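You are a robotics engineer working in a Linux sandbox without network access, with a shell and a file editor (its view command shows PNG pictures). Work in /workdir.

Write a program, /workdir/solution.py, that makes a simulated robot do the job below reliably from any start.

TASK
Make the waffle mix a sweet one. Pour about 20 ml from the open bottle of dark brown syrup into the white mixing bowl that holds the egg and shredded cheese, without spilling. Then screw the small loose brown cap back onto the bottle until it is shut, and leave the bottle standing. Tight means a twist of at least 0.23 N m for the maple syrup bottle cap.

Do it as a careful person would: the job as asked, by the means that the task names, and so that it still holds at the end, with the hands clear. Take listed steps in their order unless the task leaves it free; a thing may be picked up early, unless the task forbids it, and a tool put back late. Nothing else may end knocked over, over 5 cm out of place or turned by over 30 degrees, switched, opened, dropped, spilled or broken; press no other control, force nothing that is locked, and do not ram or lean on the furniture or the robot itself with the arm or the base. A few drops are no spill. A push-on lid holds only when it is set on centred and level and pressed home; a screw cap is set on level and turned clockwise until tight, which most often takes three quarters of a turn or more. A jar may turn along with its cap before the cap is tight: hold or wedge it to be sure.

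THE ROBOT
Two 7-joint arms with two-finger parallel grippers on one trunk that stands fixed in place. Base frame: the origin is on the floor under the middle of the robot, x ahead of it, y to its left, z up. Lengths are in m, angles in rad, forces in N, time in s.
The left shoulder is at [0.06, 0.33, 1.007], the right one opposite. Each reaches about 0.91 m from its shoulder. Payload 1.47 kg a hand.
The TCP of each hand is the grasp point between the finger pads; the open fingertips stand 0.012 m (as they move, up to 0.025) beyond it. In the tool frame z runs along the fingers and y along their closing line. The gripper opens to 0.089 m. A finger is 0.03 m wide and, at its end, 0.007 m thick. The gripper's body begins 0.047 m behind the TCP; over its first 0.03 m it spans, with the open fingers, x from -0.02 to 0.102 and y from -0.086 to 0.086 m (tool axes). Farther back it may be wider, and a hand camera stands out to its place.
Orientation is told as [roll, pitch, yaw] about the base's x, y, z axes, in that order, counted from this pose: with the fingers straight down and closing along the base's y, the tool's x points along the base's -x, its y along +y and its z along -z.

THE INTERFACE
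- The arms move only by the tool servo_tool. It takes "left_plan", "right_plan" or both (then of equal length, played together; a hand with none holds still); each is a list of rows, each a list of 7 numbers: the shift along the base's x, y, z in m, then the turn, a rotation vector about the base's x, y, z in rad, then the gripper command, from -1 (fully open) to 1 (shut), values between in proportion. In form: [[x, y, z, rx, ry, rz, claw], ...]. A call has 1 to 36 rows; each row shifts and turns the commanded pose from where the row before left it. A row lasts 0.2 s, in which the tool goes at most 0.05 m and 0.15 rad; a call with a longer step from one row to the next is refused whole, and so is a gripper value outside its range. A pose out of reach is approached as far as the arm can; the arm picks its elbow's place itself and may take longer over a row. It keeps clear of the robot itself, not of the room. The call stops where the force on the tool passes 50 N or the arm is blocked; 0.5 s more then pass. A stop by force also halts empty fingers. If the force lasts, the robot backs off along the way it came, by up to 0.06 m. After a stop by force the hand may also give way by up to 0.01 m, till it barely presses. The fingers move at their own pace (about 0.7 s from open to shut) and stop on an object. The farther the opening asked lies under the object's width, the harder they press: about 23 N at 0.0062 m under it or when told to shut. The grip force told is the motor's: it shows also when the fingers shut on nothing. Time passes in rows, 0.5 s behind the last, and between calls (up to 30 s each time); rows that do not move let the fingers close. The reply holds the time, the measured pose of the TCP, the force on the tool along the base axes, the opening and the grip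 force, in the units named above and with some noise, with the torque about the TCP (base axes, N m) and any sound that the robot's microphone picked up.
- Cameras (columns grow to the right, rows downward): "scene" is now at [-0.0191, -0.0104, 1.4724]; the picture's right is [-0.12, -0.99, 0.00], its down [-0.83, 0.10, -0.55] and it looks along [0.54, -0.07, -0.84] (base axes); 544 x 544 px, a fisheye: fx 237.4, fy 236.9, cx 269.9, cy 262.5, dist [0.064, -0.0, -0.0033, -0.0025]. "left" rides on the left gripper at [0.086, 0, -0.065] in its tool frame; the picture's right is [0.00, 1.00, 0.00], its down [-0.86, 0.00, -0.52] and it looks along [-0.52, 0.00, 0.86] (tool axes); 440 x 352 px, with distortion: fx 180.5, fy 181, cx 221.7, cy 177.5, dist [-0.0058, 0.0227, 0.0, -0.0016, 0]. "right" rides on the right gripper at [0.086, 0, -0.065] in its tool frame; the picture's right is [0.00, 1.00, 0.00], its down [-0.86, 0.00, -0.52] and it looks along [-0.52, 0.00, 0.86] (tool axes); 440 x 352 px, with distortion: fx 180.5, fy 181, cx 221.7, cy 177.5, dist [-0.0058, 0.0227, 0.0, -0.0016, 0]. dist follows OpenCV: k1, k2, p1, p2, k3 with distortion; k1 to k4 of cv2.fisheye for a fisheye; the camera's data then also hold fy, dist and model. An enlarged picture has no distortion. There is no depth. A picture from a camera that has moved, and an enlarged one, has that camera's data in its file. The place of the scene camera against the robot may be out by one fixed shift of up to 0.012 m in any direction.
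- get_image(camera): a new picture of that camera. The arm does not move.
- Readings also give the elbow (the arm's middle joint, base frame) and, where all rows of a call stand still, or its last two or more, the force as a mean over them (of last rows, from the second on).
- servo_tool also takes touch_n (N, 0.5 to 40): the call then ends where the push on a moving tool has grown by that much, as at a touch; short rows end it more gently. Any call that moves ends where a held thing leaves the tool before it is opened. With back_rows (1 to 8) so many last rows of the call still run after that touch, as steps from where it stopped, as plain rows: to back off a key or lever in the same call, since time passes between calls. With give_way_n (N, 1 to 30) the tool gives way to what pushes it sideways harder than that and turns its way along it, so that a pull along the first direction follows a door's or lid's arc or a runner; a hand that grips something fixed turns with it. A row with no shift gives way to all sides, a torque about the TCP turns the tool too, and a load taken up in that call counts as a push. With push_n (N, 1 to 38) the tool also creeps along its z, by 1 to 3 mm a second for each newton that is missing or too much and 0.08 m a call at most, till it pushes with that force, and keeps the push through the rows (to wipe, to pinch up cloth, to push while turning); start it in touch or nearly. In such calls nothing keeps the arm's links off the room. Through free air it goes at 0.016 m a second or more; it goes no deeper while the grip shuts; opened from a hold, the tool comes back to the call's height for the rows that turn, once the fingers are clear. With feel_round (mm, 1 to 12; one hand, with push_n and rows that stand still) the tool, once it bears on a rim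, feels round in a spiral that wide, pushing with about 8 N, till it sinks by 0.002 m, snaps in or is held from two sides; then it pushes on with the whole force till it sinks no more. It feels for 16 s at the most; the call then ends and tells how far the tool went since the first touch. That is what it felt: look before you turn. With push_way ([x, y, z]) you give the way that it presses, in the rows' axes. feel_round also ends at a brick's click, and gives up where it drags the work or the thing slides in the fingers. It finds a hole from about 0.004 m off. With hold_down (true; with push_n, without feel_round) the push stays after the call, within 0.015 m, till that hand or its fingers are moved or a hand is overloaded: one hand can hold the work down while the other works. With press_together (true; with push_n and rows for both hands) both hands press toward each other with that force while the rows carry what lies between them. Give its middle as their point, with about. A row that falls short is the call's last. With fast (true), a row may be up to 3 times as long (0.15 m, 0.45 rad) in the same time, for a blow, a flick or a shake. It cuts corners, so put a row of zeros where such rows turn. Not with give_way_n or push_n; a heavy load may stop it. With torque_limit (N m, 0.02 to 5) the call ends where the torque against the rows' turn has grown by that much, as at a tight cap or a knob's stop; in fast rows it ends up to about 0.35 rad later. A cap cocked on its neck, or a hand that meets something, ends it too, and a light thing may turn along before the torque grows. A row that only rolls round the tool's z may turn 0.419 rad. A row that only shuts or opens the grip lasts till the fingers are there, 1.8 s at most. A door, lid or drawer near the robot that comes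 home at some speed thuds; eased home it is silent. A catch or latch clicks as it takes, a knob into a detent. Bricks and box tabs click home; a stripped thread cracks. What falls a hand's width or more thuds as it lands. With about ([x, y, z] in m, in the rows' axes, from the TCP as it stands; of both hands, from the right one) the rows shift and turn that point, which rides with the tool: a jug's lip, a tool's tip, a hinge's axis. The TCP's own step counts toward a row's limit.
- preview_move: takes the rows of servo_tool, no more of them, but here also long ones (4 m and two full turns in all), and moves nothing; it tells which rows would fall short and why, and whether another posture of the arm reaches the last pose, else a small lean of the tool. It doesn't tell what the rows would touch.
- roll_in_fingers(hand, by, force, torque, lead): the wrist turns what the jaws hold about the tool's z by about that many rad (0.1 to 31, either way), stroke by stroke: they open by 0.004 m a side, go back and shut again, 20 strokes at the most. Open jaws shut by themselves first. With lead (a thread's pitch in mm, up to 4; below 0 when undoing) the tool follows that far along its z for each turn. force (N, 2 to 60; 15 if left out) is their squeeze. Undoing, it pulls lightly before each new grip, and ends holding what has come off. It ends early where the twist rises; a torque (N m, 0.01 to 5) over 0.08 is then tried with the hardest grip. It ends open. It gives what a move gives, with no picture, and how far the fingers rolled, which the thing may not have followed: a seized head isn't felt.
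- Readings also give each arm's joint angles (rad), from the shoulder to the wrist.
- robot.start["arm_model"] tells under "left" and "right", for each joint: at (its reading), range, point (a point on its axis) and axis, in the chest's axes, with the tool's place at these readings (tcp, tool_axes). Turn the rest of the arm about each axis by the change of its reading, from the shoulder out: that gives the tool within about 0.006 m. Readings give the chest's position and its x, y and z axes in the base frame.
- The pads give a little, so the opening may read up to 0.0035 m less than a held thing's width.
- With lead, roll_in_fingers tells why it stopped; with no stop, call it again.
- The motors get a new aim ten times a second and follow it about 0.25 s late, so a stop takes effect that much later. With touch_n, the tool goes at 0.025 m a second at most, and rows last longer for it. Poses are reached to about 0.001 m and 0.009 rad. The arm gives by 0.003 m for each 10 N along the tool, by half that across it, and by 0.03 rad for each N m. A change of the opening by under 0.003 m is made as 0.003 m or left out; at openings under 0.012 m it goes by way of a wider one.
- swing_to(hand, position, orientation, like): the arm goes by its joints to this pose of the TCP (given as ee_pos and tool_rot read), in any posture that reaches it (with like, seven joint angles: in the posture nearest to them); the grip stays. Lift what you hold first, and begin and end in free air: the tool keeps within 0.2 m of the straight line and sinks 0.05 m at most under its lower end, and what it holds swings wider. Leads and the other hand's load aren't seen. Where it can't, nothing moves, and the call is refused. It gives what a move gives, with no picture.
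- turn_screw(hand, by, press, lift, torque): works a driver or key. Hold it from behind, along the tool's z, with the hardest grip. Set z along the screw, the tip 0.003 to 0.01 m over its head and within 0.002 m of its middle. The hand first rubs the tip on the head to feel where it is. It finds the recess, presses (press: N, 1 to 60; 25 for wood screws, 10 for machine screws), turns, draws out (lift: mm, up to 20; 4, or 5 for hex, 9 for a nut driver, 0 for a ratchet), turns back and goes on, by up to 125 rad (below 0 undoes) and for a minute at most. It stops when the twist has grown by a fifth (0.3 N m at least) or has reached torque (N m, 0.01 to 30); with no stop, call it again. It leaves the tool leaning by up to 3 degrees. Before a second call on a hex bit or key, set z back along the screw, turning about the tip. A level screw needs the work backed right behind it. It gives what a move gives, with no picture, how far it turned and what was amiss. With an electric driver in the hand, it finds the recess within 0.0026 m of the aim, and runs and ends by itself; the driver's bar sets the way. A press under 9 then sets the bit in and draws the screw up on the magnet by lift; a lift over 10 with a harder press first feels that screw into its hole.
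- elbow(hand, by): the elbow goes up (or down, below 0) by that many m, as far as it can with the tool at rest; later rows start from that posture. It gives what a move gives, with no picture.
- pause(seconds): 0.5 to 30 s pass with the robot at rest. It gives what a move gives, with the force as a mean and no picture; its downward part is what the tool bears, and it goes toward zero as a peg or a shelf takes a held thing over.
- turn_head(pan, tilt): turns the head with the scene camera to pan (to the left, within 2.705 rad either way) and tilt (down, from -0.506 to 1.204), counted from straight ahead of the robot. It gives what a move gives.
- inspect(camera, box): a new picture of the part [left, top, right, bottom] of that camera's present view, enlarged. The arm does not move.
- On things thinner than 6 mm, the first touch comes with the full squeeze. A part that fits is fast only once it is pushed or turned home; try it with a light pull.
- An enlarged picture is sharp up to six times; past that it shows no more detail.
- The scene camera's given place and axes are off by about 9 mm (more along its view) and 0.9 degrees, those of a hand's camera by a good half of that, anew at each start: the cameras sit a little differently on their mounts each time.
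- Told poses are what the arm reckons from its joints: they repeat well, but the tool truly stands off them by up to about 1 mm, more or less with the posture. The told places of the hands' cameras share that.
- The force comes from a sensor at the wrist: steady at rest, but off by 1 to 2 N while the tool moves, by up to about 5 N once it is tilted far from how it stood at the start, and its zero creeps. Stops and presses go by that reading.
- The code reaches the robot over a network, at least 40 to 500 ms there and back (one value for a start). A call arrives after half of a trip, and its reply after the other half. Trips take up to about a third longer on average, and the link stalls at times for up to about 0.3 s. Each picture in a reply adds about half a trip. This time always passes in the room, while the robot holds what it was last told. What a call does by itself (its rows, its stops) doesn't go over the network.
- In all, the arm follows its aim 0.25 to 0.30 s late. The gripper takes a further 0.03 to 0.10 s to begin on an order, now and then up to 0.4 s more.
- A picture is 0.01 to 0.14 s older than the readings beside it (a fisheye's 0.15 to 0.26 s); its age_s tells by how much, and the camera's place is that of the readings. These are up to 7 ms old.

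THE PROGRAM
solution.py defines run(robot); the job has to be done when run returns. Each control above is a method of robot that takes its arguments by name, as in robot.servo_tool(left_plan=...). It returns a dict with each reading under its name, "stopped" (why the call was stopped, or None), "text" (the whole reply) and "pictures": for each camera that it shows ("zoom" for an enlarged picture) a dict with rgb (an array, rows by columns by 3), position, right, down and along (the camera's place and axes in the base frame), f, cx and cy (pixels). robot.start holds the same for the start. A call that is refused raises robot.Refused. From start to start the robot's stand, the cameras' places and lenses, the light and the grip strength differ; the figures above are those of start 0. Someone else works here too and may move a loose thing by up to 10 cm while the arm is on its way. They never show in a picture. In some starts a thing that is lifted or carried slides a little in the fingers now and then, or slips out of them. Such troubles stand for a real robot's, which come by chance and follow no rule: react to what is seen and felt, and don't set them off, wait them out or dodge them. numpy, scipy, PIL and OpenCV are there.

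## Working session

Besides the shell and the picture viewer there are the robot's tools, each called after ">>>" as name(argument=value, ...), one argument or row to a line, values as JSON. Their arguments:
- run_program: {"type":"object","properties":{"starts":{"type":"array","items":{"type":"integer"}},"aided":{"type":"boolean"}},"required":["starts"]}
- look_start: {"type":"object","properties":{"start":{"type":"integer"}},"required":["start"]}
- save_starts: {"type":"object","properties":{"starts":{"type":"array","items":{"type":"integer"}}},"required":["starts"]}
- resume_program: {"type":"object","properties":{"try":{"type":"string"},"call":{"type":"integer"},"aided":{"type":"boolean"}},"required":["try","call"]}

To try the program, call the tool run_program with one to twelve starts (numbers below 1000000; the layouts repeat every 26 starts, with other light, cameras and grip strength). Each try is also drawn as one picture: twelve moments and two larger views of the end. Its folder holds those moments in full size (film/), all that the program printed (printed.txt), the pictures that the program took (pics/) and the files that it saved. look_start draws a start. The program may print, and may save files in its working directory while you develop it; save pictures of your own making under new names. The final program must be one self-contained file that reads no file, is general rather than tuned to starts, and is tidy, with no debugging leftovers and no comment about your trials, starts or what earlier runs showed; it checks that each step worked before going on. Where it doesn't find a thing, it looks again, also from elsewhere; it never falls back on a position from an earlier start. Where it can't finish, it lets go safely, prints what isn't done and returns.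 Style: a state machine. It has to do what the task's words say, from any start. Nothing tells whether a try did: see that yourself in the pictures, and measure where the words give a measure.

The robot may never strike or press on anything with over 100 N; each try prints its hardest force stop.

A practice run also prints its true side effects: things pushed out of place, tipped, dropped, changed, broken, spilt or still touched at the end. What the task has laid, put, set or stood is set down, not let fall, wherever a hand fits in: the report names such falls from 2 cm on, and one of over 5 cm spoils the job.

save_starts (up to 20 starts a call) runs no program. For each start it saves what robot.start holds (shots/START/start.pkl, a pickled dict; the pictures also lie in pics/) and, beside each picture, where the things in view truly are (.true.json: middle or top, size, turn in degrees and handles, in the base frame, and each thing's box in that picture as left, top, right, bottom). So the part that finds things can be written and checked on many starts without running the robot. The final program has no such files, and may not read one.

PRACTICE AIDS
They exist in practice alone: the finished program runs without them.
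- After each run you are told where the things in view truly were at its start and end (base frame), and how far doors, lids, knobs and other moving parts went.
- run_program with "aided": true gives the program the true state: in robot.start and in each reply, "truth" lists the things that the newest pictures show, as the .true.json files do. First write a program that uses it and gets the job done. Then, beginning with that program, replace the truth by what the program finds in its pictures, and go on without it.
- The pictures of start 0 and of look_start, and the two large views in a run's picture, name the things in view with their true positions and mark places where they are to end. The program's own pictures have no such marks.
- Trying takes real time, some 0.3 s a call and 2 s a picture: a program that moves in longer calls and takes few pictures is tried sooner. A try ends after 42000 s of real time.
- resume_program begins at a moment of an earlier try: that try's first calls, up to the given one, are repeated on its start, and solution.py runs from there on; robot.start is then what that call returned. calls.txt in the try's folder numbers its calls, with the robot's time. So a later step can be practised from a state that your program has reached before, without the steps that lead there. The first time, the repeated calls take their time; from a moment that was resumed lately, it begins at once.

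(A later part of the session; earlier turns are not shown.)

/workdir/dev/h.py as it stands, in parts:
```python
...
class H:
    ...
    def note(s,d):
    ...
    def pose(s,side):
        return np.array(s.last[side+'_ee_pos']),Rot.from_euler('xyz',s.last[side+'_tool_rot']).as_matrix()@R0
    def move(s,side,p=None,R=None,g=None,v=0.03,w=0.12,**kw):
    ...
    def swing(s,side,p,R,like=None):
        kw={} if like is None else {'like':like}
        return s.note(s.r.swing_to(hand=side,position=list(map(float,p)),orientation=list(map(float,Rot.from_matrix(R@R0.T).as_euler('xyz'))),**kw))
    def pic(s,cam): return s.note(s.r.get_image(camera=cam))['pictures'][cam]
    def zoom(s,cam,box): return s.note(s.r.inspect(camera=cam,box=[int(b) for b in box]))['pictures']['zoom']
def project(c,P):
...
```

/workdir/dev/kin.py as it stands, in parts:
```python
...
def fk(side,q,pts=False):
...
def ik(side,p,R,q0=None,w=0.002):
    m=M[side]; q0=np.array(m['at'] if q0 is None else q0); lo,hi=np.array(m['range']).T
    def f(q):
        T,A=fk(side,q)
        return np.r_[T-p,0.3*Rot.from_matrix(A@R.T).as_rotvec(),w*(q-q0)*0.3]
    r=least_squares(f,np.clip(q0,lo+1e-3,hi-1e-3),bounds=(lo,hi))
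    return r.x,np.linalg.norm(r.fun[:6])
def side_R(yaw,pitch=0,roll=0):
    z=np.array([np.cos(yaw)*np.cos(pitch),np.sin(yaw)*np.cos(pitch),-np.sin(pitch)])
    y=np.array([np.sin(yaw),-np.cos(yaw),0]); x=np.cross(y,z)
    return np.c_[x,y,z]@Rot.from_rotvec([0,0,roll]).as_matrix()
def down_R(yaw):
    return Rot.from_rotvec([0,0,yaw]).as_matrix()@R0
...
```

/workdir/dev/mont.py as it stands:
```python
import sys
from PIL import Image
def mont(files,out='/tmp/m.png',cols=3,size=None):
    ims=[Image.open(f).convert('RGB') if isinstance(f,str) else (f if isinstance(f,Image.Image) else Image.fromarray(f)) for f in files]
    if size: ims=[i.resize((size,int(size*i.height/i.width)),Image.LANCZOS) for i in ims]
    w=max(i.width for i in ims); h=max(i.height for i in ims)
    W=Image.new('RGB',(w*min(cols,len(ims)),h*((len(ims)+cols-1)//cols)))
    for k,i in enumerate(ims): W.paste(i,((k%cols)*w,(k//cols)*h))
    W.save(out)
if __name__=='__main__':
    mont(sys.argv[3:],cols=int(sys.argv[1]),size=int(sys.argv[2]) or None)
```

View /tmp/m.png

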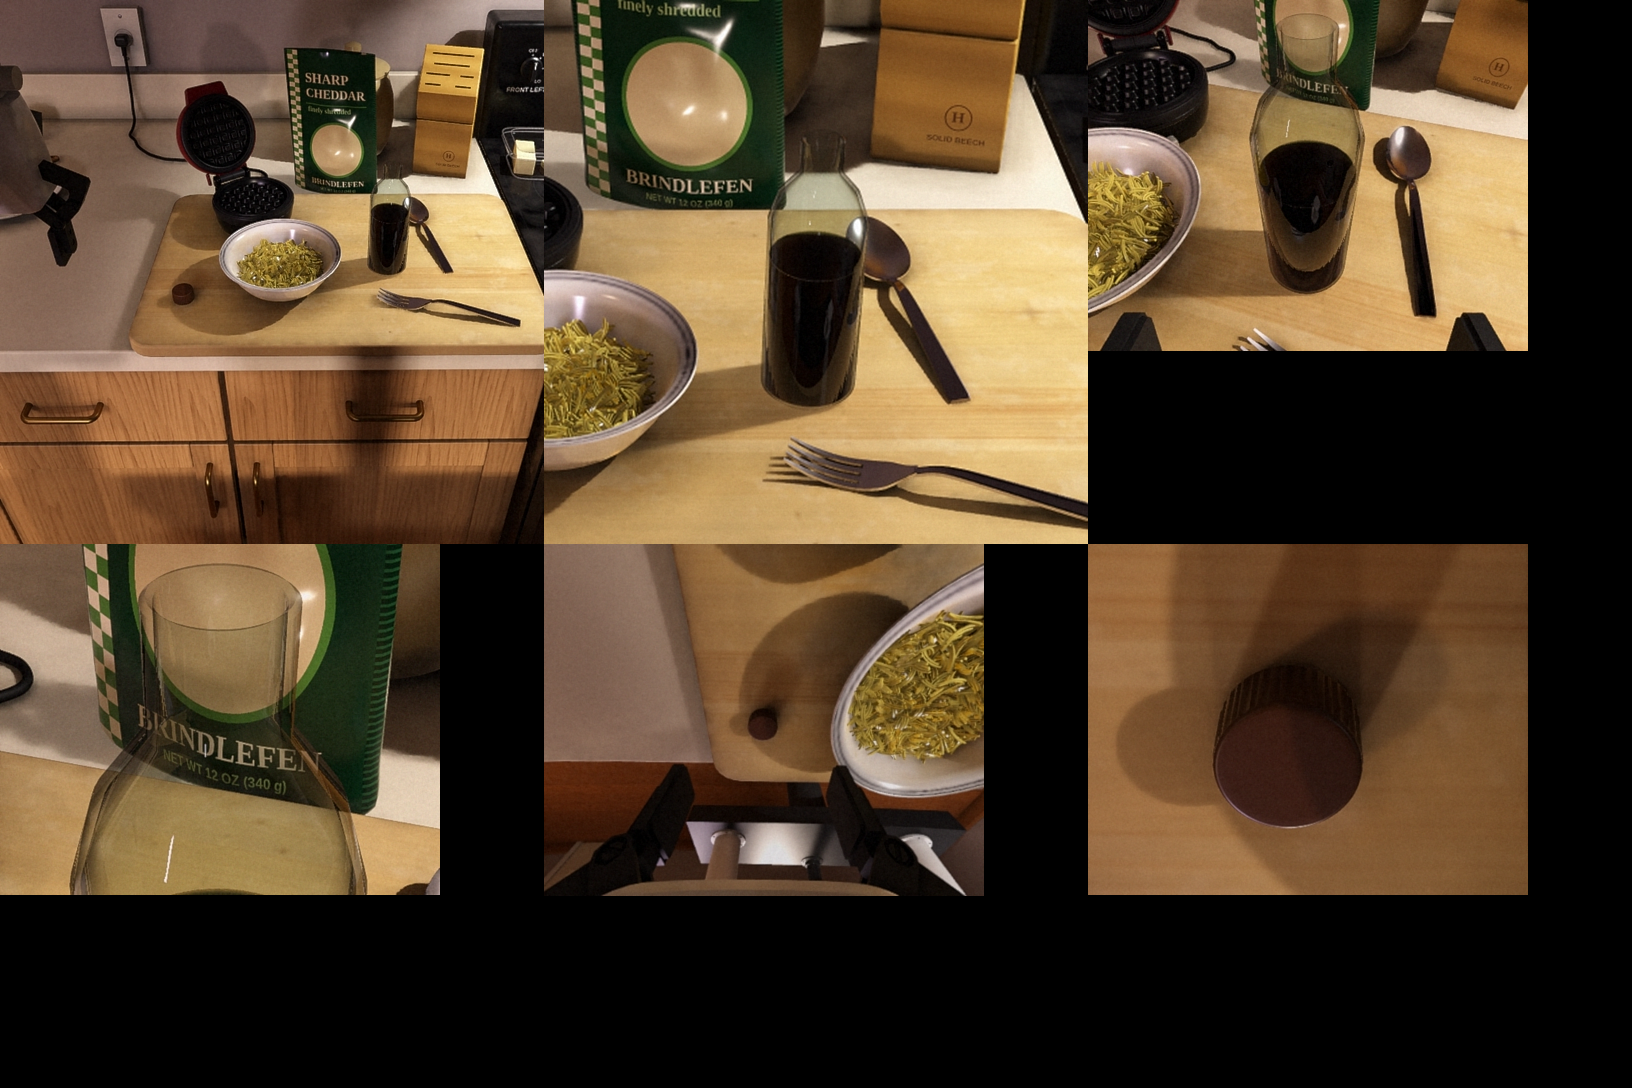

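```bash
cd /workdir/dev; grep "right_joint" ../runs/004_start0/printed.txt | uniq; cat > t1.py <<'E'
from kin import *
np.set_printoptions(precision=3,suppress=True,linewidth=160)
for p in [(0.55,-0.15,1.1),(0.62,-0.08,1.014),(0.75,-0.08,1.014),(0.7,-0.13,1.014),(0.85,-0.1,1.014),(0.75,-0.22,1.014),(0.61,0.19,1.014),(0.72,-0.02,1.05)]:
    az=np.arctan2(p[1]+0.33,p[0]-0.06)
    for dy in (-0.15,-0.35,):
        q,e=ik('right',np.array(p),side_R(az+dy,0),[0.5,0.5,0,1.8,-2.5,1.0,2.6])
        T,A,P=fk('right',q,True)
        print(p,round(az+dy,2),q,round(e,4),'elb',P[3],'wr',P[4])
for p in [(0.61,0.19,1.14),(0.61,0.16,1.14),(0.61,0.16,1.11),(0.68,0.15,0.96),(0.68,0.15,1.04)]:
    q,e=ik('left',np.array(p),down_R(np.pi),[0,0.5,0,2,0,1.5,0]); print(p,q,e)
E
python3 t1.py
python3 - <<'E'
import json,numpy as np
c=json.load(open('/workdir/runs/004_start0/pics/006_zoom.json'))
def hit(u,v,z):
    d=np.array(c['along'])+(u-c['cx'])/c['f']*np.array(c['right'])+(v-c['cy'])/c['f']*np.array(c['down']); p=np.array(c['position'])
    return (p+d*(z-p[2])/d[2]).round(3)
print(hit(60,351,0.914),hit(200,343,0.934),hit(182,292,0.945),hit(280,253,0.987),hit(387,266,0.934))
E
```

```text
right_joint angles: [0.185, -0.956, 0.058, 2.815, 1.042, 0.108, -1.023]
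right_joint angles: [0.182, -0.956, 0.059, 2.813, 1.04, 0.112, -1.019]
head pan, tilt: [-0.002, 0.62] dict_keys(['stopped', 'text', 'time_s', 'left_ee_pos', 'left_tool_rot', 'left_force', 'left_ft_torque', 'left_opening', 'left_finger_force', 'left_joint angles', 'left_elbow', 'right_ee_pos', 'right_tool_rot', 'right_force', 'right_ft_torque', 'right_opening', 'right_finger_force', 'right_joint angles', 'right_elbow', 'chest position', 'chest axes', 'head pan, tilt', 'truth', 'pictures']) dict_keys([])
right_joint angles: [0.182, -0.956, 0.059, 2.813, 1.04, 0.112, -1.019]
right_joint angles: [1.326, 0.26, -1.052, 2.339, -0.162, -0.562, 0.347]
right_joint angles: [1.321, 0.257, -1.049, 2.34, -0.164, -0.562, 0.346]
(0.55, -0.15, 1.1) 0.2 [ 0.505 -0.356 -0.094  2.521 -2.775  0.636  2.809] 0.0 elb [ 0.016 -0.36   1.3  ] wr [ 0.313 -0.224  1.172]
(0.55, -0.15, 1.1) 0.0 [ 0.503 -0.324  0.009  2.522 -2.38   0.785  2.551] 0.0 elb [ 0.022 -0.351  1.301] wr [ 0.303 -0.193  1.163]
(0.62, -0.08, 1.014) 0.27 [ 0.474  0.103  0.008  2.312 -2.861  0.864  2.955] 0.0 elb [ 0.133 -0.292  1.293] wr [ 0.386 -0.159  1.089]
(0.62, -0.08, 1.014) 0.07 [ 0.532  0.135  0.041  2.287 -2.512  0.957  2.738] 0.0 elb [ 0.138 -0.282  1.29 ] wr [ 0.376 -0.127  1.084]
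(0.75, -0.08, 1.014) 0.2 [ 0.365  0.451  0.027  1.815 -2.848  0.719  2.906] 0.0 elb [ 0.223 -0.266  1.248] wr [ 0.511 -0.146  1.088]
(0.75, -0.08, 1.014) -0.0 [ 0.443  0.476  0.011  1.796 -2.494  0.817  2.658] 0.0 elb [ 0.223 -0.252  1.243] wr [ 0.503 -0.115  1.081]
(0.7, -0.13, 1.014) 0.15 [ 0.379  0.267 -0.025  2.089 -2.86   0.804  2.95 ] 0.0 elb [ 0.179 -0.284  1.276] wr [ 0.458 -0.182  1.089]
(0.7, -0.13, 1.014) -0.05 [ 0.448  0.295 -0.019  2.066 -2.511  0.893  2.719] 0.0 elb [ 0.183 -0.272  1.272] wr [ 0.452 -0.15   1.083]
(0.85, -0.1, 1.014) 0.13 [ 0.274  0.752  0.048  1.329 -2.796  0.542  2.809] 0.0 elb [ 0.289 -0.263  1.185] wr [ 0.609 -0.157  1.086]
(0.85, -0.1, 1.014) -0.07 [ 0.341  0.772  0.025  1.324 -2.413  0.67   2.512] 0.0 elb [ 0.288 -0.248  1.18 ] wr [ 0.601 -0.128  1.075]
(0.75, -0.22, 1.014) 0.01 [ 0.279  0.349 -0.08   1.97  -2.855  0.762  2.96 ] 0.0 elb [ 0.205 -0.293  1.264] wr [ 0.503 -0.236  1.089]
(0.75, -0.22, 1.014) -0.19 [ 0.352  0.376 -0.085  1.947 -2.5    0.846  2.717] 0.0 elb [ 0.208 -0.28   1.26 ] wr [ 0.502 -0.204  1.083]
(0.61, 0.19, 1.014) 0.61 [ 0.612  0.53   0.214  1.711 -2.847  0.703  2.804] 0.0 elb [ 0.211 -0.21   1.234] wr [0.422 0.028 1.086]
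(0.61, 0.19, 1.014) 0.41 [ 0.696  0.552  0.193  1.698 -2.508  0.828  2.569] 0.0 elb [ 0.205 -0.196  1.229] wr [0.4   0.054 1.078]
(0.72, -0.02, 1.05) 0.29 [ 0.418  0.385  0.065  1.807 -2.825  0.649  2.862] 0.0 elb [ 0.204 -0.263  1.259] wr [ 0.489 -0.111  1.123]
(0.72, -0.02, 1.05) 0.09 [ 0.497  0.407  0.048  1.798 -2.461  0.767  2.593] 0.0 elb [ 0.203 -0.249  1.255] wr [ 0.478 -0.081  1.115]
(0.61, 0.19, 1.14) [ 0.209  0.417  0.064  0.988 -0.026  1.737  0.263] 5.548877564282771e-06
(0.61, 0.16, 1.14) [ 0.261  0.465  0.066  0.914 -0.03   1.763  0.314] 6.973187781000097e-06
(0.61, 0.16, 1.11) [ 0.244  0.404  0.082  1.098 -0.032  1.64   0.317] 4.057976892998154e-06
(0.68, 0.15, 0.96) [ 0.254  0.647  0.046  1.154 -0.028  1.342  0.297] 3.3884545695559514e-06
(0.68, 0.15, 1.04) [ 0.267  0.709  0.032  0.821 -0.021  1.612  0.291] 9.55968154645741e-06
[0.603 0.351 0.914] [0.597 0.167 0.934] [0.684 0.205 0.945] [0.716 0.072 0.987] [ 0.756 -0.08   0.934]
```

```bash
cd /workdir; cat >> dev/h.py <<'E'
def zoom_at(h,cam,c,P,half):
    u=project(c,P)[0]; Ht,Wd=c['rgb'].shape[:2]; hy=half*Ht/Wd
    u[0]=np.clip(u[0],half,Wd-half); u[1]=np.clip(u[1],hy,Ht-hy)
    return h.zoom(cam,[u[0]-half,u[1]-hy,u[0]+half,u[1]+hy])
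def path(h,side,poses,**kw):
    p0,Ra=h.pose(side); rows=[]
    for p,R in poses:
        rows.append(list(map(float,np.r_[p-p0,Rot.from_matrix(R@Ra.T).as_rotvec(),h.g[side]]))); p0,Ra=p,R
    while rows:
        d=h.note(h.r.servo_tool(**{side+'_plan':rows[:36]},**kw)); rows=rows[36:]
        if d['stopped']: print('stopped',d['stopped']); break
    return d
def brief(h,side,tag=''):
    d=h.last
    print(tag,d['time_s'],d[side+'_ee_pos'],d[side+'_tool_rot'],'F',d[side+'_force'],'T',d[side+'_ft_torque'],'op',d[side+'_opening'],d[side+'_finger_force'],'q',d[side+'_joint angles'],d['stopped'])
E
cat > solution.py <<'E'
import sys; sys.path.insert(0,'/workdir/dev')
from h import *
def run(robot):
    h=H(robot)
    d=h.swing('left',[0.5,0.33,1.15],down_R(np.pi),[0,0.3,0,1.3,0,1.5,0])
    d=h.swing('right',[0.52,-0.2,1.15],side_R(0.0,0),[0.5,-0.35,0,2.5,-2.5,0.7,2.6]); brief(h,'right','swing')
    d=h.note(robot.turn_head(pan=0.0,tilt=0.62))
    cs=h.pic('scene')
    B=np.array(h.truth['maple syrup bottle']['centre']); W=np.array(h.truth['white mixing bowl']['centre'])
    R=side_R(0.0,0); G=np.array([B[0],B[1],1.014])
    h.move('right',G-0.14*R[:,2]+[0,0,0.03],R); brief(h,'right','pre')
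    h.move('right',G-0.12*R[:,2],R); brief(h,'right','pre')
    c=h.pic('right')
    zoom_at(h,'right',c,B,110); zoom_at(h,'right',c,B+[0,0,0.05],50); zoom_at(h,'right',c,B-[0,0,0.05],50)
    h.move('right',G-0.012*R[:,2],R,v=0.02); brief(h,'right','at')
    c=h.pic('right')
    h.move('right',g=1); brief(h,'right','grip')
    c=h.pic('right'); print(h.truth['maple syrup bottle'])
    d=h.note(robot.pause(seconds=3)); print(d['right_mean force'])
    h.move('right',h.pose('right')[0]+[0,0,0.04],v=0.01); brief(h,'right','lift')
    d=h.note(robot.pause(seconds=3)); print(d['right_mean force'])
    c=h.pic('right'); print(h.truth['maple syrup bottle'])
E
```

```text
(no output)
```

>>> run_program(
  starts=[0],
  aided=true,
)

```text
start 0: the program ran to its end; ended at 27 s after 18 calls; force stops 0; side effects: syrup is still touched; picture: runs/005_start0/film.png
truly, at the start (base frame, m): maple syrup bottle middle [0.75, -0.08, 1.016], turned -90.0 degrees; white mixing bowl middle [0.715, 0.069, 0.961], turned -90.0 degrees; steel fork middle [0.652, -0.153, 0.942], turned 74.0 degrees
truly, at the end (base frame, m): maple syrup bottle middle [0.75, -0.08, 1.056], turned -90.0 degrees; white mixing bowl middle [0.715, 0.069, 0.961], turned -90.0 degrees; wooden chopping board middle [0.771, -0.016, 0.924], turned -90.0 degrees; steel fork middle [0.652, -0.153, 0.942], turned 74.0 degrees; steel spoon middle [0.823, -0.149, 0.942], turned 12.0 degrees; waffle maker switch middle [0.822, 0.069, 0.952], slid to 0.0 (shut 0.0, open 0.012); mini waffle maker middle [0.87, 0.124, 0.964], turned -56.0 degrees; shredded cheese bag middle [1.012, -0.006, 1.027]; maple syrup bottle cap middle [0.68, 0.2, 0.942], turned -90.0 degrees; fourth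 counter drawer middle [0.808, -0.074, 0.758], slid to 0.0 (shut 0.0, open 0.38); waffle maker lid middle [0.96, 0.185, 1.044], turned to 114.0 degrees (shut 0.0, open 114.0); slotted wooden block middle [1.131, -0.222, 1.027], turned -104.0 degrees; stoneware crock lid middle [1.158, -0.042, 1.095], turned -90.0 degrees; stoneware crock middle [1.158, -0.042, 0.994], turned -90.0 degrees
truly, parts that move: fourth counter drawer slides from 0 (shut) to 380 (open) mm: 0 at the start, 0 to 0 on the way, 0 at the end; waffle maker lid turns from 0 (shut) to 114 (open) degrees: 114 at the start, 114 to 114 on the way, 114 at the end; waffle maker switch slides from 0 (shut) to 12 (open) mm: 0 at the start, 0 to 0 on the way, 0 at the end
swing 9.8 [0.5202, -0.1997, 1.1499] [2.822, 1.567, -0.321] F [1.0, -0.2, -0.1] T [0.0, -0.01, 0.05] op 0.0887 0.1 q [0.452, -0.576, -0.066, 2.581, -2.379, 0.595, 2.431] None
pre 13.1 [0.6094, -0.0796, 1.043] [2.22, 1.571, -0.923] F [1.2, 0.1, -0.6] T [0.0, -0.05, 0.0] op 0.0887 0.1 q [0.564, 0.07, 0.049, 2.286, -2.356, 0.958, 2.613] None
pre 14.1 [0.6303, -0.0807, 1.0142] [1.583, 1.571, -1.553] F [1.3, 0.1, -0.2] T [-0.01, -0.01, -0.01] op 0.0887 0.0 q [0.546, 0.173, 0.04, 2.239, -2.423, 0.984, 2.679] None
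at 16.2 [0.7379, -0.0807, 1.0143] [1.318, 1.567, -1.827] F [0.9, 0.0, -0.3] T [-0.01, -0.05, 0.01] op 0.0887 0.1 q [0.456, 0.443, 0.009, 1.847, -2.485, 0.836, 2.658] None
grip 18.0 [0.7378, -0.08, 1.0144] [-1.26, 1.571, 1.876] F [1.0, 0.3, -0.2] T [-0.03, -0.05, 0.04] op 0.0544 23.0 q [0.456, 0.443, 0.01, 1.845, -2.487, 0.836, 2.662] None
{'name': 'maple syrup bottle', 'centre': [0.75, -0.08, 1.017], 'size': [0.056, 0.056, 0.165], 'yaw': -90.0, 'tilt': 0, 'foot_top_z': [0.934, 1.099]}
[1.05, 0.34, -0.22]
lift 23.2 [0.7385, -0.0803, 1.0543] [-0.897, 1.569, 2.239] F [1.1, 0.1, -3.0] T [0.0, 0.01, -0.02] op 0.0544 22.9 q [0.443, 0.382, 0.014, 1.82, -2.443, 0.763, 2.594] None
[1.1, -0.08, -3.04]
{'name': 'maple syrup bottle', 'centre': [0.75, -0.08, 1.056], 'size': [0.056, 0.056, 0.165], 'yaw': -90.0, 'tilt': 0, 'foot_top_z': [0.974, 1.139]}
```

```bash
cd /workdir/runs/005_start0/pics; ls *.png; python3 /workdir/dev/mont.py 3 0 $(ls *.png | grep -v "^000\|scene" | head -6)
```

```text
000_left.png
000_right.png
000_scene.png
005_scene.png
008_right.png
009_zoom.png
010_zoom.png
011_zoom.png
014_right.png
016_right.png
022_right.png
```

View /tmp/m.png

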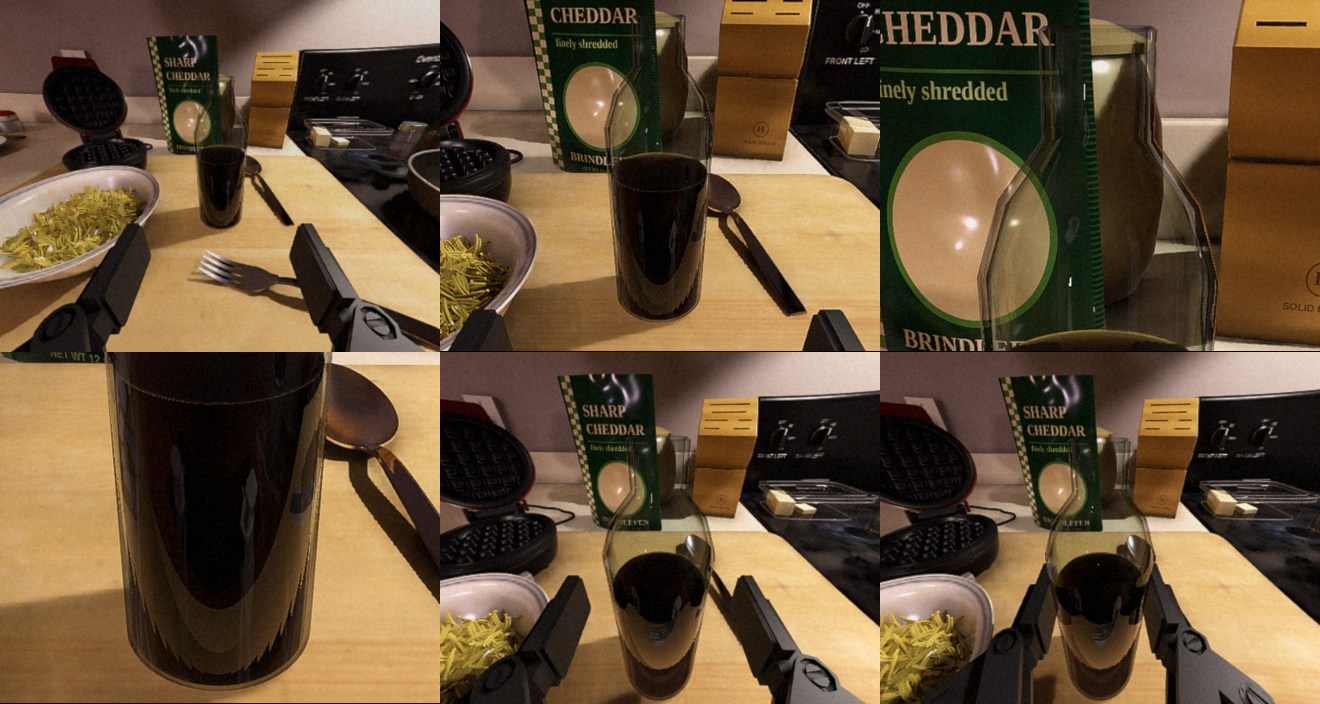

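```bash
cd /workdir/dev; cat > ld.py <<'E'
import json,numpy as np,glob,os
from PIL import Image
def load(f):
    c=json.load(open(f[:-4]+'.json')); c={k:(np.array(v) if isinstance(v,list) else v) for k,v in c.items()}
    c['rgb']=np.array(Image.open(f).convert('RGB')); return c
E
cat > t2.py <<'E'
from ld import *; from h import project
import cv2
# resample the pictures onto the vertical plane through the bottle's axis
out=[]
for f in ['010_zoom','011_zoom']:
    c=load(f'/workdir/runs/005_start0/pics/{f}.png')
    ys=np.arange(0.04,-0.04,-0.0002); zs=np.arange(0.18,-0.015,-0.0002)
    Y,Z=np.meshgrid(ys,zs); P=np.c_[np.full(Y.size,0.75),Y.ravel()-0.08,Z.ravel()+0.934]
    u=project(c,P).reshape(*Y.shape,2).astype(np.float32)
    im=cv2.remap(c['rgb'],u[...,0],u[...,1],cv2.INTER_CUBIC)
    im=(255*(im/255.)**0.6).astype(np.uint8)
    for z in np.arange(0,0.18,0.01):
        r=int(round((0.18-z)/0.0002)); cv2.line(im,(0,r),(15,r),(255,255,0)); cv2.putText(im,f'{z*1000:.0f}',(16,r+4),0,0.4,(255,255,0))
    for y in np.arange(0,400,50): cv2.line(im,(int(y),0),(int(y),15),(255,255,0))
    out.append(im)
Image.fromarray(np.hstack(out)).save('/tmp/m.png')
E
python3 t2.py
```

```text
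(no output)
```

View /tmp/m.png

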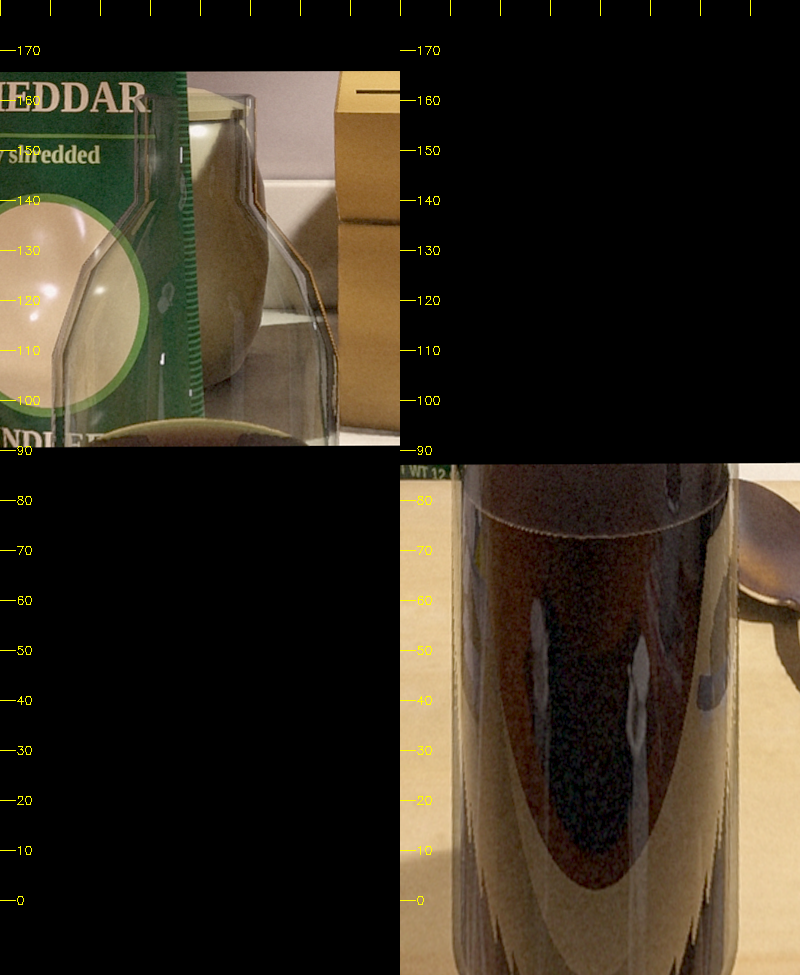

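```bash
cd /workdir/dev; cat > vol.py <<'E'
import numpy as np
PZ=np.array([0.003,0.113,0.130,0.143,0.165]); PR=np.array([0.026,0.026,0.0207,0.010,0.010])
Z=np.linspace(PZ[0],PZ[-1],325); Z=(Z[1:]+Z[:-1])/2; dz=Z[1]-Z[0]; Rr=np.interp(Z,PZ,PR)
def held(t,head=0):
    # ml below the horizontal plane through the lip
    x=(PR[-1]*np.sin(t)-(PZ[-1]-Z)*np.cos(t)-head)/np.sin(t)   # liquid where radial coord (towards lip) > x
    c=np.clip(x/Rr,-1,1)
    return 1e6*dz*np.sum(Rr**2*(np.arccos(c)-c*np.sqrt(1-c*c)))
def vlevel(h): return 1e6*dz*np.sum(np.pi*Rr**2*np.clip((h-Z)/dz+0.5,0,1))
if __name__=='__main__':
    for d in range(50,101,3): print(d,round(held(np.radians(d)),1),round(held(np.radians(d),0.002),1))
    print([ (h,round(vlevel(h))) for h in (0.06,0.07,0.08,0.089,0.1,0.11,0.12,0.165)])
E
python3 vol.py
```

```text
50 275.9 277.0
53 274.7 276.4
56 272.7 275.1
59 269.7 272.9
62 265.7 269.6
65 260.5 265.1
68 253.5 259.1
71 243.9 250.9
74 230.5 239.2
77 210.6 221.8
80 181.6 194.9
83 148.2 162.4
86 113.8 127.9
89 80.1 93.6
92 49.0 61.3
95 23.3 33.2
98 9.1 14.8
[(0.06, 121), (0.07, 142), (0.08, 164), (0.089, 183), (0.1, 206), (0.11, 227), (0.12, 247), (0.165, 280)]
```

```bash
cd /workdir; cat > solution.py <<'E'
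import sys; sys.path.insert(0,'/workdir/dev')
import warnings; warnings.simplefilter('ignore')
from h import *
def run(robot):
    h=H(robot); h.g['right']=1
    W=np.array([0.715,0.069,0.961]); 
    p0,R=h.pose('right'); R=side_R(0,0)
    P=np.array([W[0]-0.012,W[1]-0.095,1.055])
    def tilt(t): return side_R(0,0,-np.radians(t))
    n=20
    path(h,'right',[(p0+(P-p0)*(k/n)**1.5,tilt(65*k/n)) for k in range(1,n+1)]); brief(h,'right','65')
    cs=h.pic('scene')
    for t in (75,78,80,81,82):
        h.move('right',P,tilt(t),w=0.04); brief(h,'right',str(t))
        c=h.pic('right'); z=zoom_at(h,'scene',cs,W+[0,-0.05,0.06],42)
        print(h.truth['maple syrup bottle'])
        d=h.note(robot.pause(seconds=3)); print(d['right_mean force'])
        c=h.pic('right')
    h.move('right',P,tilt(65),w=0.1)
    path(h,'right',[(p0+(P-p0)*(k/n)**1.5,tilt(65*k/n)) for k in range(n-1,-1,-1)]); brief(h,'right','0')
    d=h.note(robot.pause(seconds=3)); print(d['right_mean force'])
    c=h.pic('right'); z=zoom_at(h,'scene',cs,W,42)
    print(h.truth['maple syrup bottle'])
    h.move('right',p0-[0,0,0.05],tilt(0),v=0.005,touch_n=3);brief(h,'right','down')
    c=h.pic('right')
E
```

```text
(no output)
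```

>>> resume_program(
  try="runs/005_start0",
  call=18,
  aided=true,
)

```text
start 0: the program ran to its end; ended at 68 s after 34 calls; force stops 0; side effects: syrup is still touched; picture: runs/006_start0/film.png
truly, at the start (base frame, m): maple syrup bottle middle [0.75, -0.08, 1.016], turned -90.0 degrees; white mixing bowl middle [0.715, 0.069, 0.961], turned -90.0 degrees; steel fork middle [0.652, -0.153, 0.942], turned 74.0 degrees
truly, at the end (base frame, m): maple syrup bottle middle [0.751, -0.08, 1.017], turned -89.0 degrees; white mixing bowl middle [0.715, 0.069, 0.961], turned -90.0 degrees; wooden chopping board middle [0.771, -0.016, 0.924], turned -90.0 degrees; steel fork middle [0.652, -0.153, 0.942], turned 74.0 degrees; steel spoon middle [0.823, -0.149, 0.942], turned 12.0 degrees; waffle maker switch middle [0.822, 0.069, 0.952], slid to 0.0 (shut 0.0, open 0.012); mini waffle maker middle [0.87, 0.124, 0.964], turned -56.0 degrees; fourth counter drawer middle [0.808, -0.074, 0.758], slid to 0.0 (shut 0.0, open 0.38); shredded cheese bag middle [1.012, -0.006, 1.027]; maple syrup bottle cap middle [0.68, 0.2, 0.942], turned -90.0 degrees; waffle maker lid middle [0.96, 0.185, 1.044], turned to 114.0 degrees (shut 0.0, open 114.0); slotted wooden block middle [1.131, -0.222, 1.027], turned -104.0 degrees; stoneware crock middle [1.158, -0.042, 0.994], turned -90.0 degrees; stoneware crock lid middle [1.158, -0.042, 1.095], turned -90.0 degrees
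truly, parts that move: fourth counter drawer slides from 0 (shut) to 380 (open) mm: 0 at the start, 0 to 0 on the way, 0 at the end; waffle maker lid turns from 0 (shut) to 114 (open) degrees: 114 at the start, 114 to 114 on the way, 114 at the end; waffle maker switch slides from 0 (shut) to 12 (open) mm: 0 at the start, 0 to 0 on the way, 0 at the end
1.2, -0.1, -3.2] T [0.06, -0.02, 0.02] op 0.0544 22.4 q [0.696, 0.372, -0.133, 1.847, -2.29, 0.812, 1.225] None
{'name': 'maple syrup bottle', 'centre': [0.715, -0.025, 1.055], 'size': [0.056, 0.056, 0.165], 'yaw': -87.0, 'tilt': 75, 'foot_top_z': [1.006, 1.104]}
[1.21, -0.08, -3.12]
78 37.9 [0.7032, -0.0261, 1.0545] [1.571, 0.209, -1.567] F [1.0, -0.3, -2.9] T [0.06, 0.03, 0.04] op 0.0544 23.0 q [0.698, 0.37, -0.138, 1.85, -2.306, 0.81, 1.187] None
{'name': 'maple syrup bottle', 'centre': [0.715, -0.025, 1.056], 'size': [0.056, 0.056, 0.165], 'yaw': -87.0, 'tilt': 78, 'foot_top_z': [1.011, 1.101]}
[1.12, -0.22, -2.91]
80 42.4 [0.7026, -0.0261, 1.0549] [1.569, 0.176, -1.567] F [1.2, -0.2, -3.3] T [0.06, -0.03, 0.03] op 0.0544 22.9 q [0.702, 0.368, -0.141, 1.85, -2.304, 0.806, 1.152] None
{'name': 'maple syrup bottle', 'centre': [0.715, -0.025, 1.056], 'size': [0.056, 0.056, 0.165], 'yaw': -86.0, 'tilt': 80, 'foot_top_z': [1.014, 1.099]}
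[1.24, -0.15, -3.25]
81 47.0 [0.7029, -0.0261, 1.0545] [1.578, 0.161, -1.576] F [1.1, 0.0, -3.2] T [0.06, -0.01, 0.0] op 0.0544 22.8 q [0.707, 0.374, -0.141, 1.85, -2.297, 0.824, 1.136] None
{'name': 'maple syrup bottle', 'centre': [0.715, -0.025, 1.056], 'size': [0.056, 0.056, 0.165], 'yaw': -89.0, 'tilt': 81, 'foot_top_z': [1.015, 1.097]}
[1.14, -0.02, -3.09]
82 51.5 [0.7027, -0.0264, 1.0554] [1.565, 0.139, -1.569] F [1.0, -0.2, -3.2] T [0.06, -0.02, 0.02] op 0.0544 22.5 q [0.703, 0.367, -0.145, 1.848, -2.3, 0.801, 1.114] None
{'name': 'maple syrup bottle', 'centre': [0.715, -0.025, 1.057], 'size': [0.056, 0.056, 0.165], 'yaw': -84.0, 'tilt': 82, 'foot_top_z': [1.017, 1.097]}
[1.08, -0.12, -3.15]
0 61.1 [0.7384, -0.0801, 1.0549] [0.962, 1.569, -2.182] F [1.4, 0.1, -3.1] T [0.0, 0.01, -0.02] op 0.0544 23.0 q [0.438, 0.382, 0.019, 1.819, -2.447, 0.761, 2.588] None
[1.23, -0.04, -3.11]
{'name': 'maple syrup bottle', 'centre': [0.75, -0.08, 1.057], 'size': [0.056, 0.056, 0.165], 'yaw': -89.0, 'tilt': 0, 'foot_top_z': [0.974, 1.139]}
stopped stopped in row 11 (right hand): the force on the tool changed by as much as was asked; the commanded pose now lies on the row's line, as far along as the tool got
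down 67.5 [0.7389, -0.0805, 1.0144] [-3.019, 1.569, 0.121] F [1.8, 0.3, -0.4] T [-0.02, -0.04, 0.01] op 0.0544 22.8 q [0.438, 0.447, 0.03, 1.845, -2.498, 0.841, 2.662] stopped in row 11 (right hand): the force on the tool changed by as much as was asked; the commanded pose now lies on the row's line, as far along as the tool got
```

```bash
cd /workdir/runs/006_start0/pics; ls *.png | tr '\n' ' '; R=($(ls *right.png | grep -v ^000)); Z=($(ls *zoom.png)); echo; echo ${R[@]}; python3 /workdir/dev/mont.py 3 440 ${R[-11]} ${R[-7]} ${R[-3]} ${R[-2]} ${Z[-2]} ${Z[-1]}
```

```text
023_right.png 025_scene.png 027_right.png 028_zoom.png 031_right.png 033_right.png 034_zoom.png 036_right.png 039_right.png 040_zoom.png 042_right.png 044_right.png 045_zoom.png 048_right.png 050_right.png 051_zoom.png 053_right.png 059_right.png 060_zoom.png 062_right.png 
023_right.png 027_right.png 031_right.png 033_right.png 036_right.png 039_right.png 042_right.png 044_right.png 048_right.png 050_right.png 053_right.png 059_right.png 062_right.png
```

View /tmp/m.png

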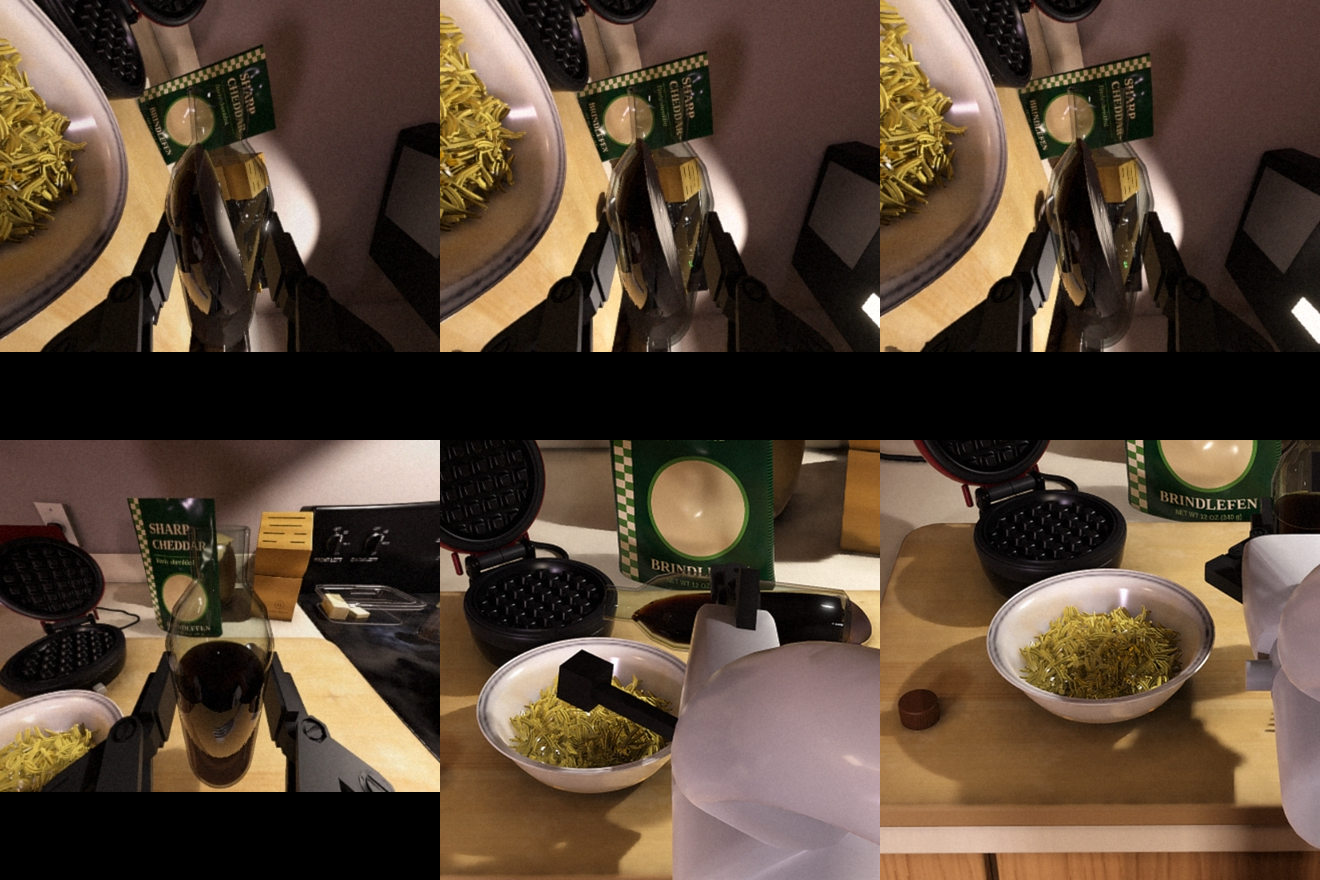

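```bash
cd /workdir; tail -36 runs/006_start0/calls.txt | tr '\n' ';'; cat > solution.py <<'E'
import sys; sys.path.insert(0,'/workdir/dev')
import warnings; warnings.simplefilter('ignore')
from h import *
def run(robot):
    h=H(robot); h.g['right']=1
    W=np.array([0.715,0.069,0.961]); 
    p0=np.array([0.7385,-0.0803,1.0543])
    P=np.array([W[0]-0.012,W[1]-0.095,1.055])
    def tilt(t): return side_R(0,0,-np.radians(t))
    n=20
    c=h.pic('right'); cs=h.pic('scene')
    for t in (83,84,85,86,87):
        h.move('right',P,tilt(t),w=0.04); brief(h,'right',str(t))
        z=h.zoom('right',[110,50,260,170])
        d=h.note(robot.pause(seconds=3)); print(d['right_mean force'])
        z=h.zoom('right',[110,50,260,170])
        z=zoom_at(h,'scene',cs,W+[0,-0.05,0.06],42)
    h.move('right',P,tilt(65),w=0.1)
    path(h,'right',[(p0+(P-p0)*(k/n)**1.5,tilt(65*k/n)) for k in range(n-1,-1,-1)]); brief(h,'right','0')
    d=h.note(robot.pause(seconds=3)); print(d['right_mean force'])
    z=zoom_at(h,'scene',cs,W,42)
    h.move('right',p0-[0,0,0.05],tilt(0),v=0.005,touch_n=3);brief(h,'right','down')
    c=h.pic('right')
E
```

```text
17 26.8 s pause;18 26.8 s get_image;19 31.4 s servo_tool;20 31.5 s get_image;21 33.1 s servo_tool;22 33.1 s get_image;23 33.2 s inspect;24 36.8 s pause;25 36.8 s get_image;26 37.9 s servo_tool;27 37.9 s get_image;28 38.0 s inspect;29 41.5 s pause;30 41.6 s get_image;31 42.4 s servo_tool;32 42.5 s get_image;33 42.5 s inspect;34 46.1 s pause;35 46.1 s get_image;36 47.0 s servo_tool;37 47.0 s get_image;38 47.1 s inspect;39 50.7 s pause;40 50.7 s get_image;41 51.5 s servo_tool;42 51.6 s get_image;43 51.6 s inspect;44 55.2 s pause;45 55.3 s get_image;46 56.5 s servo_tool;47 61.1 s servo_tool;48 64.6 s pause;49 64.7 s get_image;50 64.7 s inspect;51 67.5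 s servo_tool;52 67.5 s get_image;
```

>>> resume_program(
  try="runs/006_start0",
  call=45,
  aided=true,
)

```text
start 0: the program ran to its end; ended at 91 s after 33 calls; force stops 0; side effects: syrup is still touched; picture: runs/007_start0/film.png
truly, at the start (base frame, m): maple syrup bottle middle [0.75, -0.08, 1.016], turned -90.0 degrees; white mixing bowl middle [0.715, 0.069, 0.961], turned -90.0 degrees; steel fork middle [0.652, -0.153, 0.942], turned 74.0 degrees
truly, at the end (base frame, m): maple syrup bottle middle [0.751, -0.08, 1.017], turned -89.0 degrees; white mixing bowl middle [0.715, 0.069, 0.961], turned -90.0 degrees; wooden chopping board middle [0.771, -0.016, 0.924], turned -90.0 degrees; steel spoon middle [0.823, -0.149, 0.942], turned 12.0 degrees; waffle maker switch middle [0.822, 0.069, 0.952], slid to 0.0 (shut 0.0, open 0.012); mini waffle maker middle [0.87, 0.124, 0.964], turned -56.0 degrees; fourth counter drawer middle [0.808, -0.074, 0.758], slid to 0.0 (shut 0.0, open 0.38); shredded cheese bag middle [1.012, -0.006, 1.027]; maple syrup bottle cap middle [0.68, 0.2, 0.942], turned -90.0 degrees; waffle maker lid middle [0.96, 0.185, 1.044], turned to 114.0 degrees (shut 0.0, open 114.0); slotted wooden block middle [1.131, -0.222, 1.027], turned -104.0 degrees; stoneware crock middle [1.158, -0.042, 0.994], turned -90.0 degrees; stoneware crock lid middle [1.158, -0.042, 1.095], turned -90.0 degrees
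truly, parts that move: waffle maker switch slides from 0 (shut) to 12 (open) mm: 0 at the start, 0 to 0 on the way, 0 at the end; fourth counter drawer slides from 0 (shut) to 380 (open) mm: 0 at the start, 0 to 0 on the way, 0 at the end; waffle maker lid turns from 0 (shut) to 114 (open) degrees: 114 at the start, 114 to 114 on the way, 114 at the end
83 56.2 [0.7029, -0.025, 1.0554] [1.572, 0.12, -1.571] F [1.0, 0.0, -2.9] T [0.07, 0.0, 0.0] op 0.0544 23.1 q [0.709, 0.372, -0.145, 1.847, -2.299, 0.813, 1.094] None
[1.03, -0.01, -3.23]
84 60.8 [0.703, -0.0264, 1.0547] [1.571, 0.101, -1.573] F [1.4, 0.0, -3.3] T [0.04, -0.03, 0.01] op 0.0544 23.1 q [0.709, 0.37, -0.148, 1.848, -2.3, 0.81, 1.077] None
[1.18, -0.11, -3.18]
85 65.3 [0.7031, -0.0264, 1.0551] [1.571, 0.092, -1.573] F [1.3, 0.0, -3.2] T [0.04, -0.03, 0.0] op 0.0544 22.6 q [0.709, 0.37, -0.148, 1.848, -2.299, 0.808, 1.068] None
[1.21, 0.0, -3.32]
86 69.9 [0.7031, -0.0251, 1.0542] [1.57, 0.068, -1.571] F [1.3, -0.1, -3.3] T [0.04, -0.03, 0.02] op 0.0544 22.4 q [0.712, 0.374, -0.15, 1.847, -2.299, 0.812, 1.045] None
[1.33, -0.19, -3.13]
87 74.4 [0.7033, -0.0255, 1.0553] [1.571, 0.051, -1.571] F [1.2, -0.1, -3.0] T [0.04, 0.0, 0.01] op 0.0544 23.3 q [0.712, 0.372, -0.152, 1.845, -2.297, 0.806, 1.025] None
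[1.32, -0.23, -3.03]
0 84.2 [0.7392, -0.0802, 1.0549] [-1.407, 1.571, 1.728] F [1.0, -0.2, -3.1] T [-0.01, -0.01, 0.02] op 0.0544 23.2 q [0.436, 0.384, 0.021, 1.817, -2.442, 0.766, 2.588] None
[1.24, 0.03, -3.17]
stopped stopped in row 11 (right hand): the force on the tool changed by as much as was asked; the commanded pose now lies on the row's line, as far along as the tool got
down 90.5 [0.7392, -0.0803, 1.0145] [-1.841, 1.571, 1.295] F [1.4, -0.4, -0.8] T [-0.04, -0.05, 0.08] op 0.0544 22.6 q [0.433, 0.445, 0.031, 1.843, -2.501, 0.834, 2.663] stopped in row 11 (right hand): the force on the tool changed by as much as was asked; the commanded pose now lies on the row's line, as far along as the tool got
```

```bash
cd /workdir/runs/007_start0/pics; Z=($(ls *zoom.png)); echo ${Z[@]}; python3 /workdir/dev/mont.py 4 360 ${Z[1]} ${Z[4]} ${Z[7]} ${Z[9]} ${Z[10]} ${Z[13]} ${Z[14]} ${Z[15]}
```

```text
060_zoom.png 062_zoom.png 063_zoom.png 066_zoom.png 068_zoom.png 069_zoom.png 071_zoom.png 074_zoom.png 075_zoom.png 077_zoom.png 079_zoom.png 080_zoom.png 083_zoom.png 085_zoom.png 086_zoom.png 092_zoom.png
```

View /tmp/m.png

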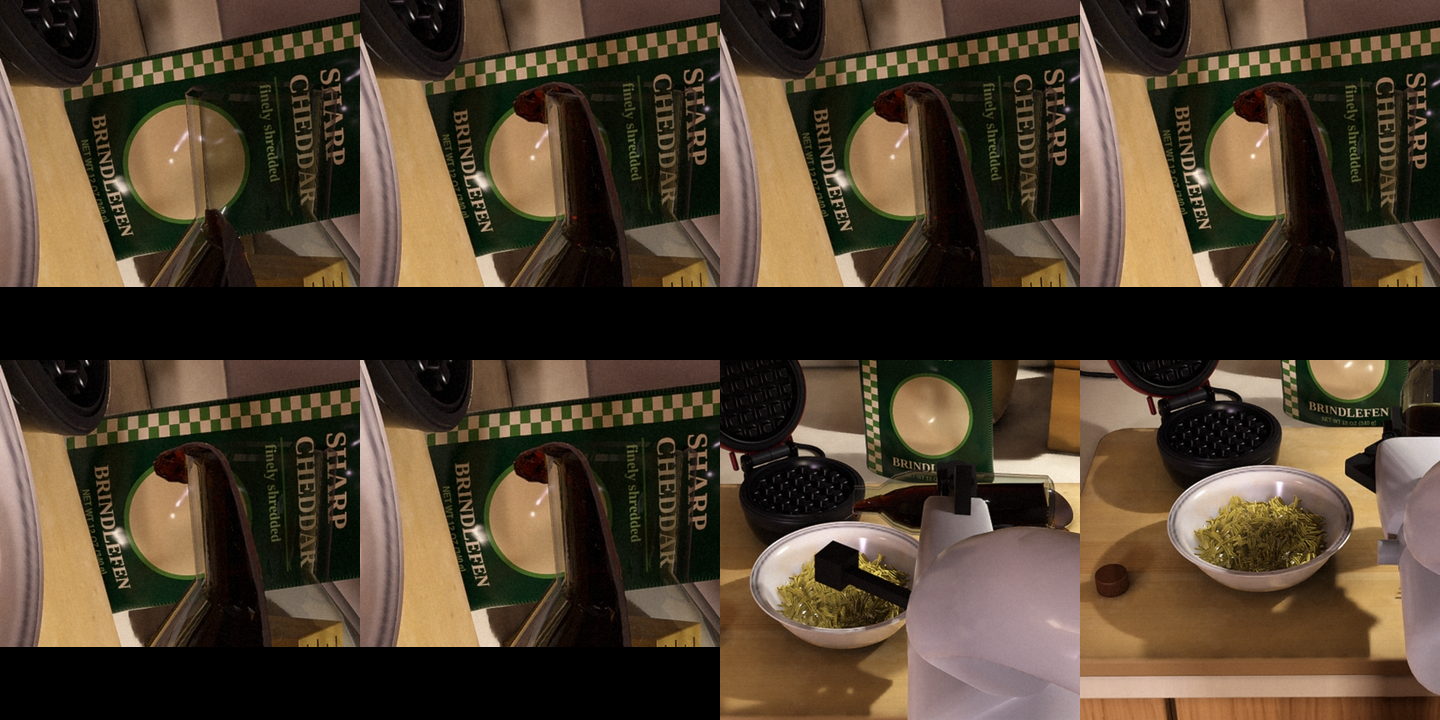

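```bash
cd /workdir/runs; python3 - <<'E'
import sys; sys.path.insert(0,'/workdir/dev')
from mont import *; import glob
fs=['005_start0/pics/016_right.png','006_start0/pics/062_right.png',sorted(glob.glob('007_start0/pics/*right.png'))[-1]]
ims=[Image.open(f).crop((150,150,290,290)).resize((420,420),Image.BICUBIC) for f in fs]
ims+= [Image.open('007_start0/pics/086_zoom.png').crop((100,160,300,360)).resize((420,420),Image.BICUBIC),Image.open('007_start0/pics/092_zoom.png').crop((130,130,430,430)).resize((420,420),Image.BICUBIC),Image.open('006_start0/pics/060_zoom.png').crop((130,130,430,430)).resize((420,420),Image.BICUBIC)]
mont(ims)
E
```

```text
(no output)
```

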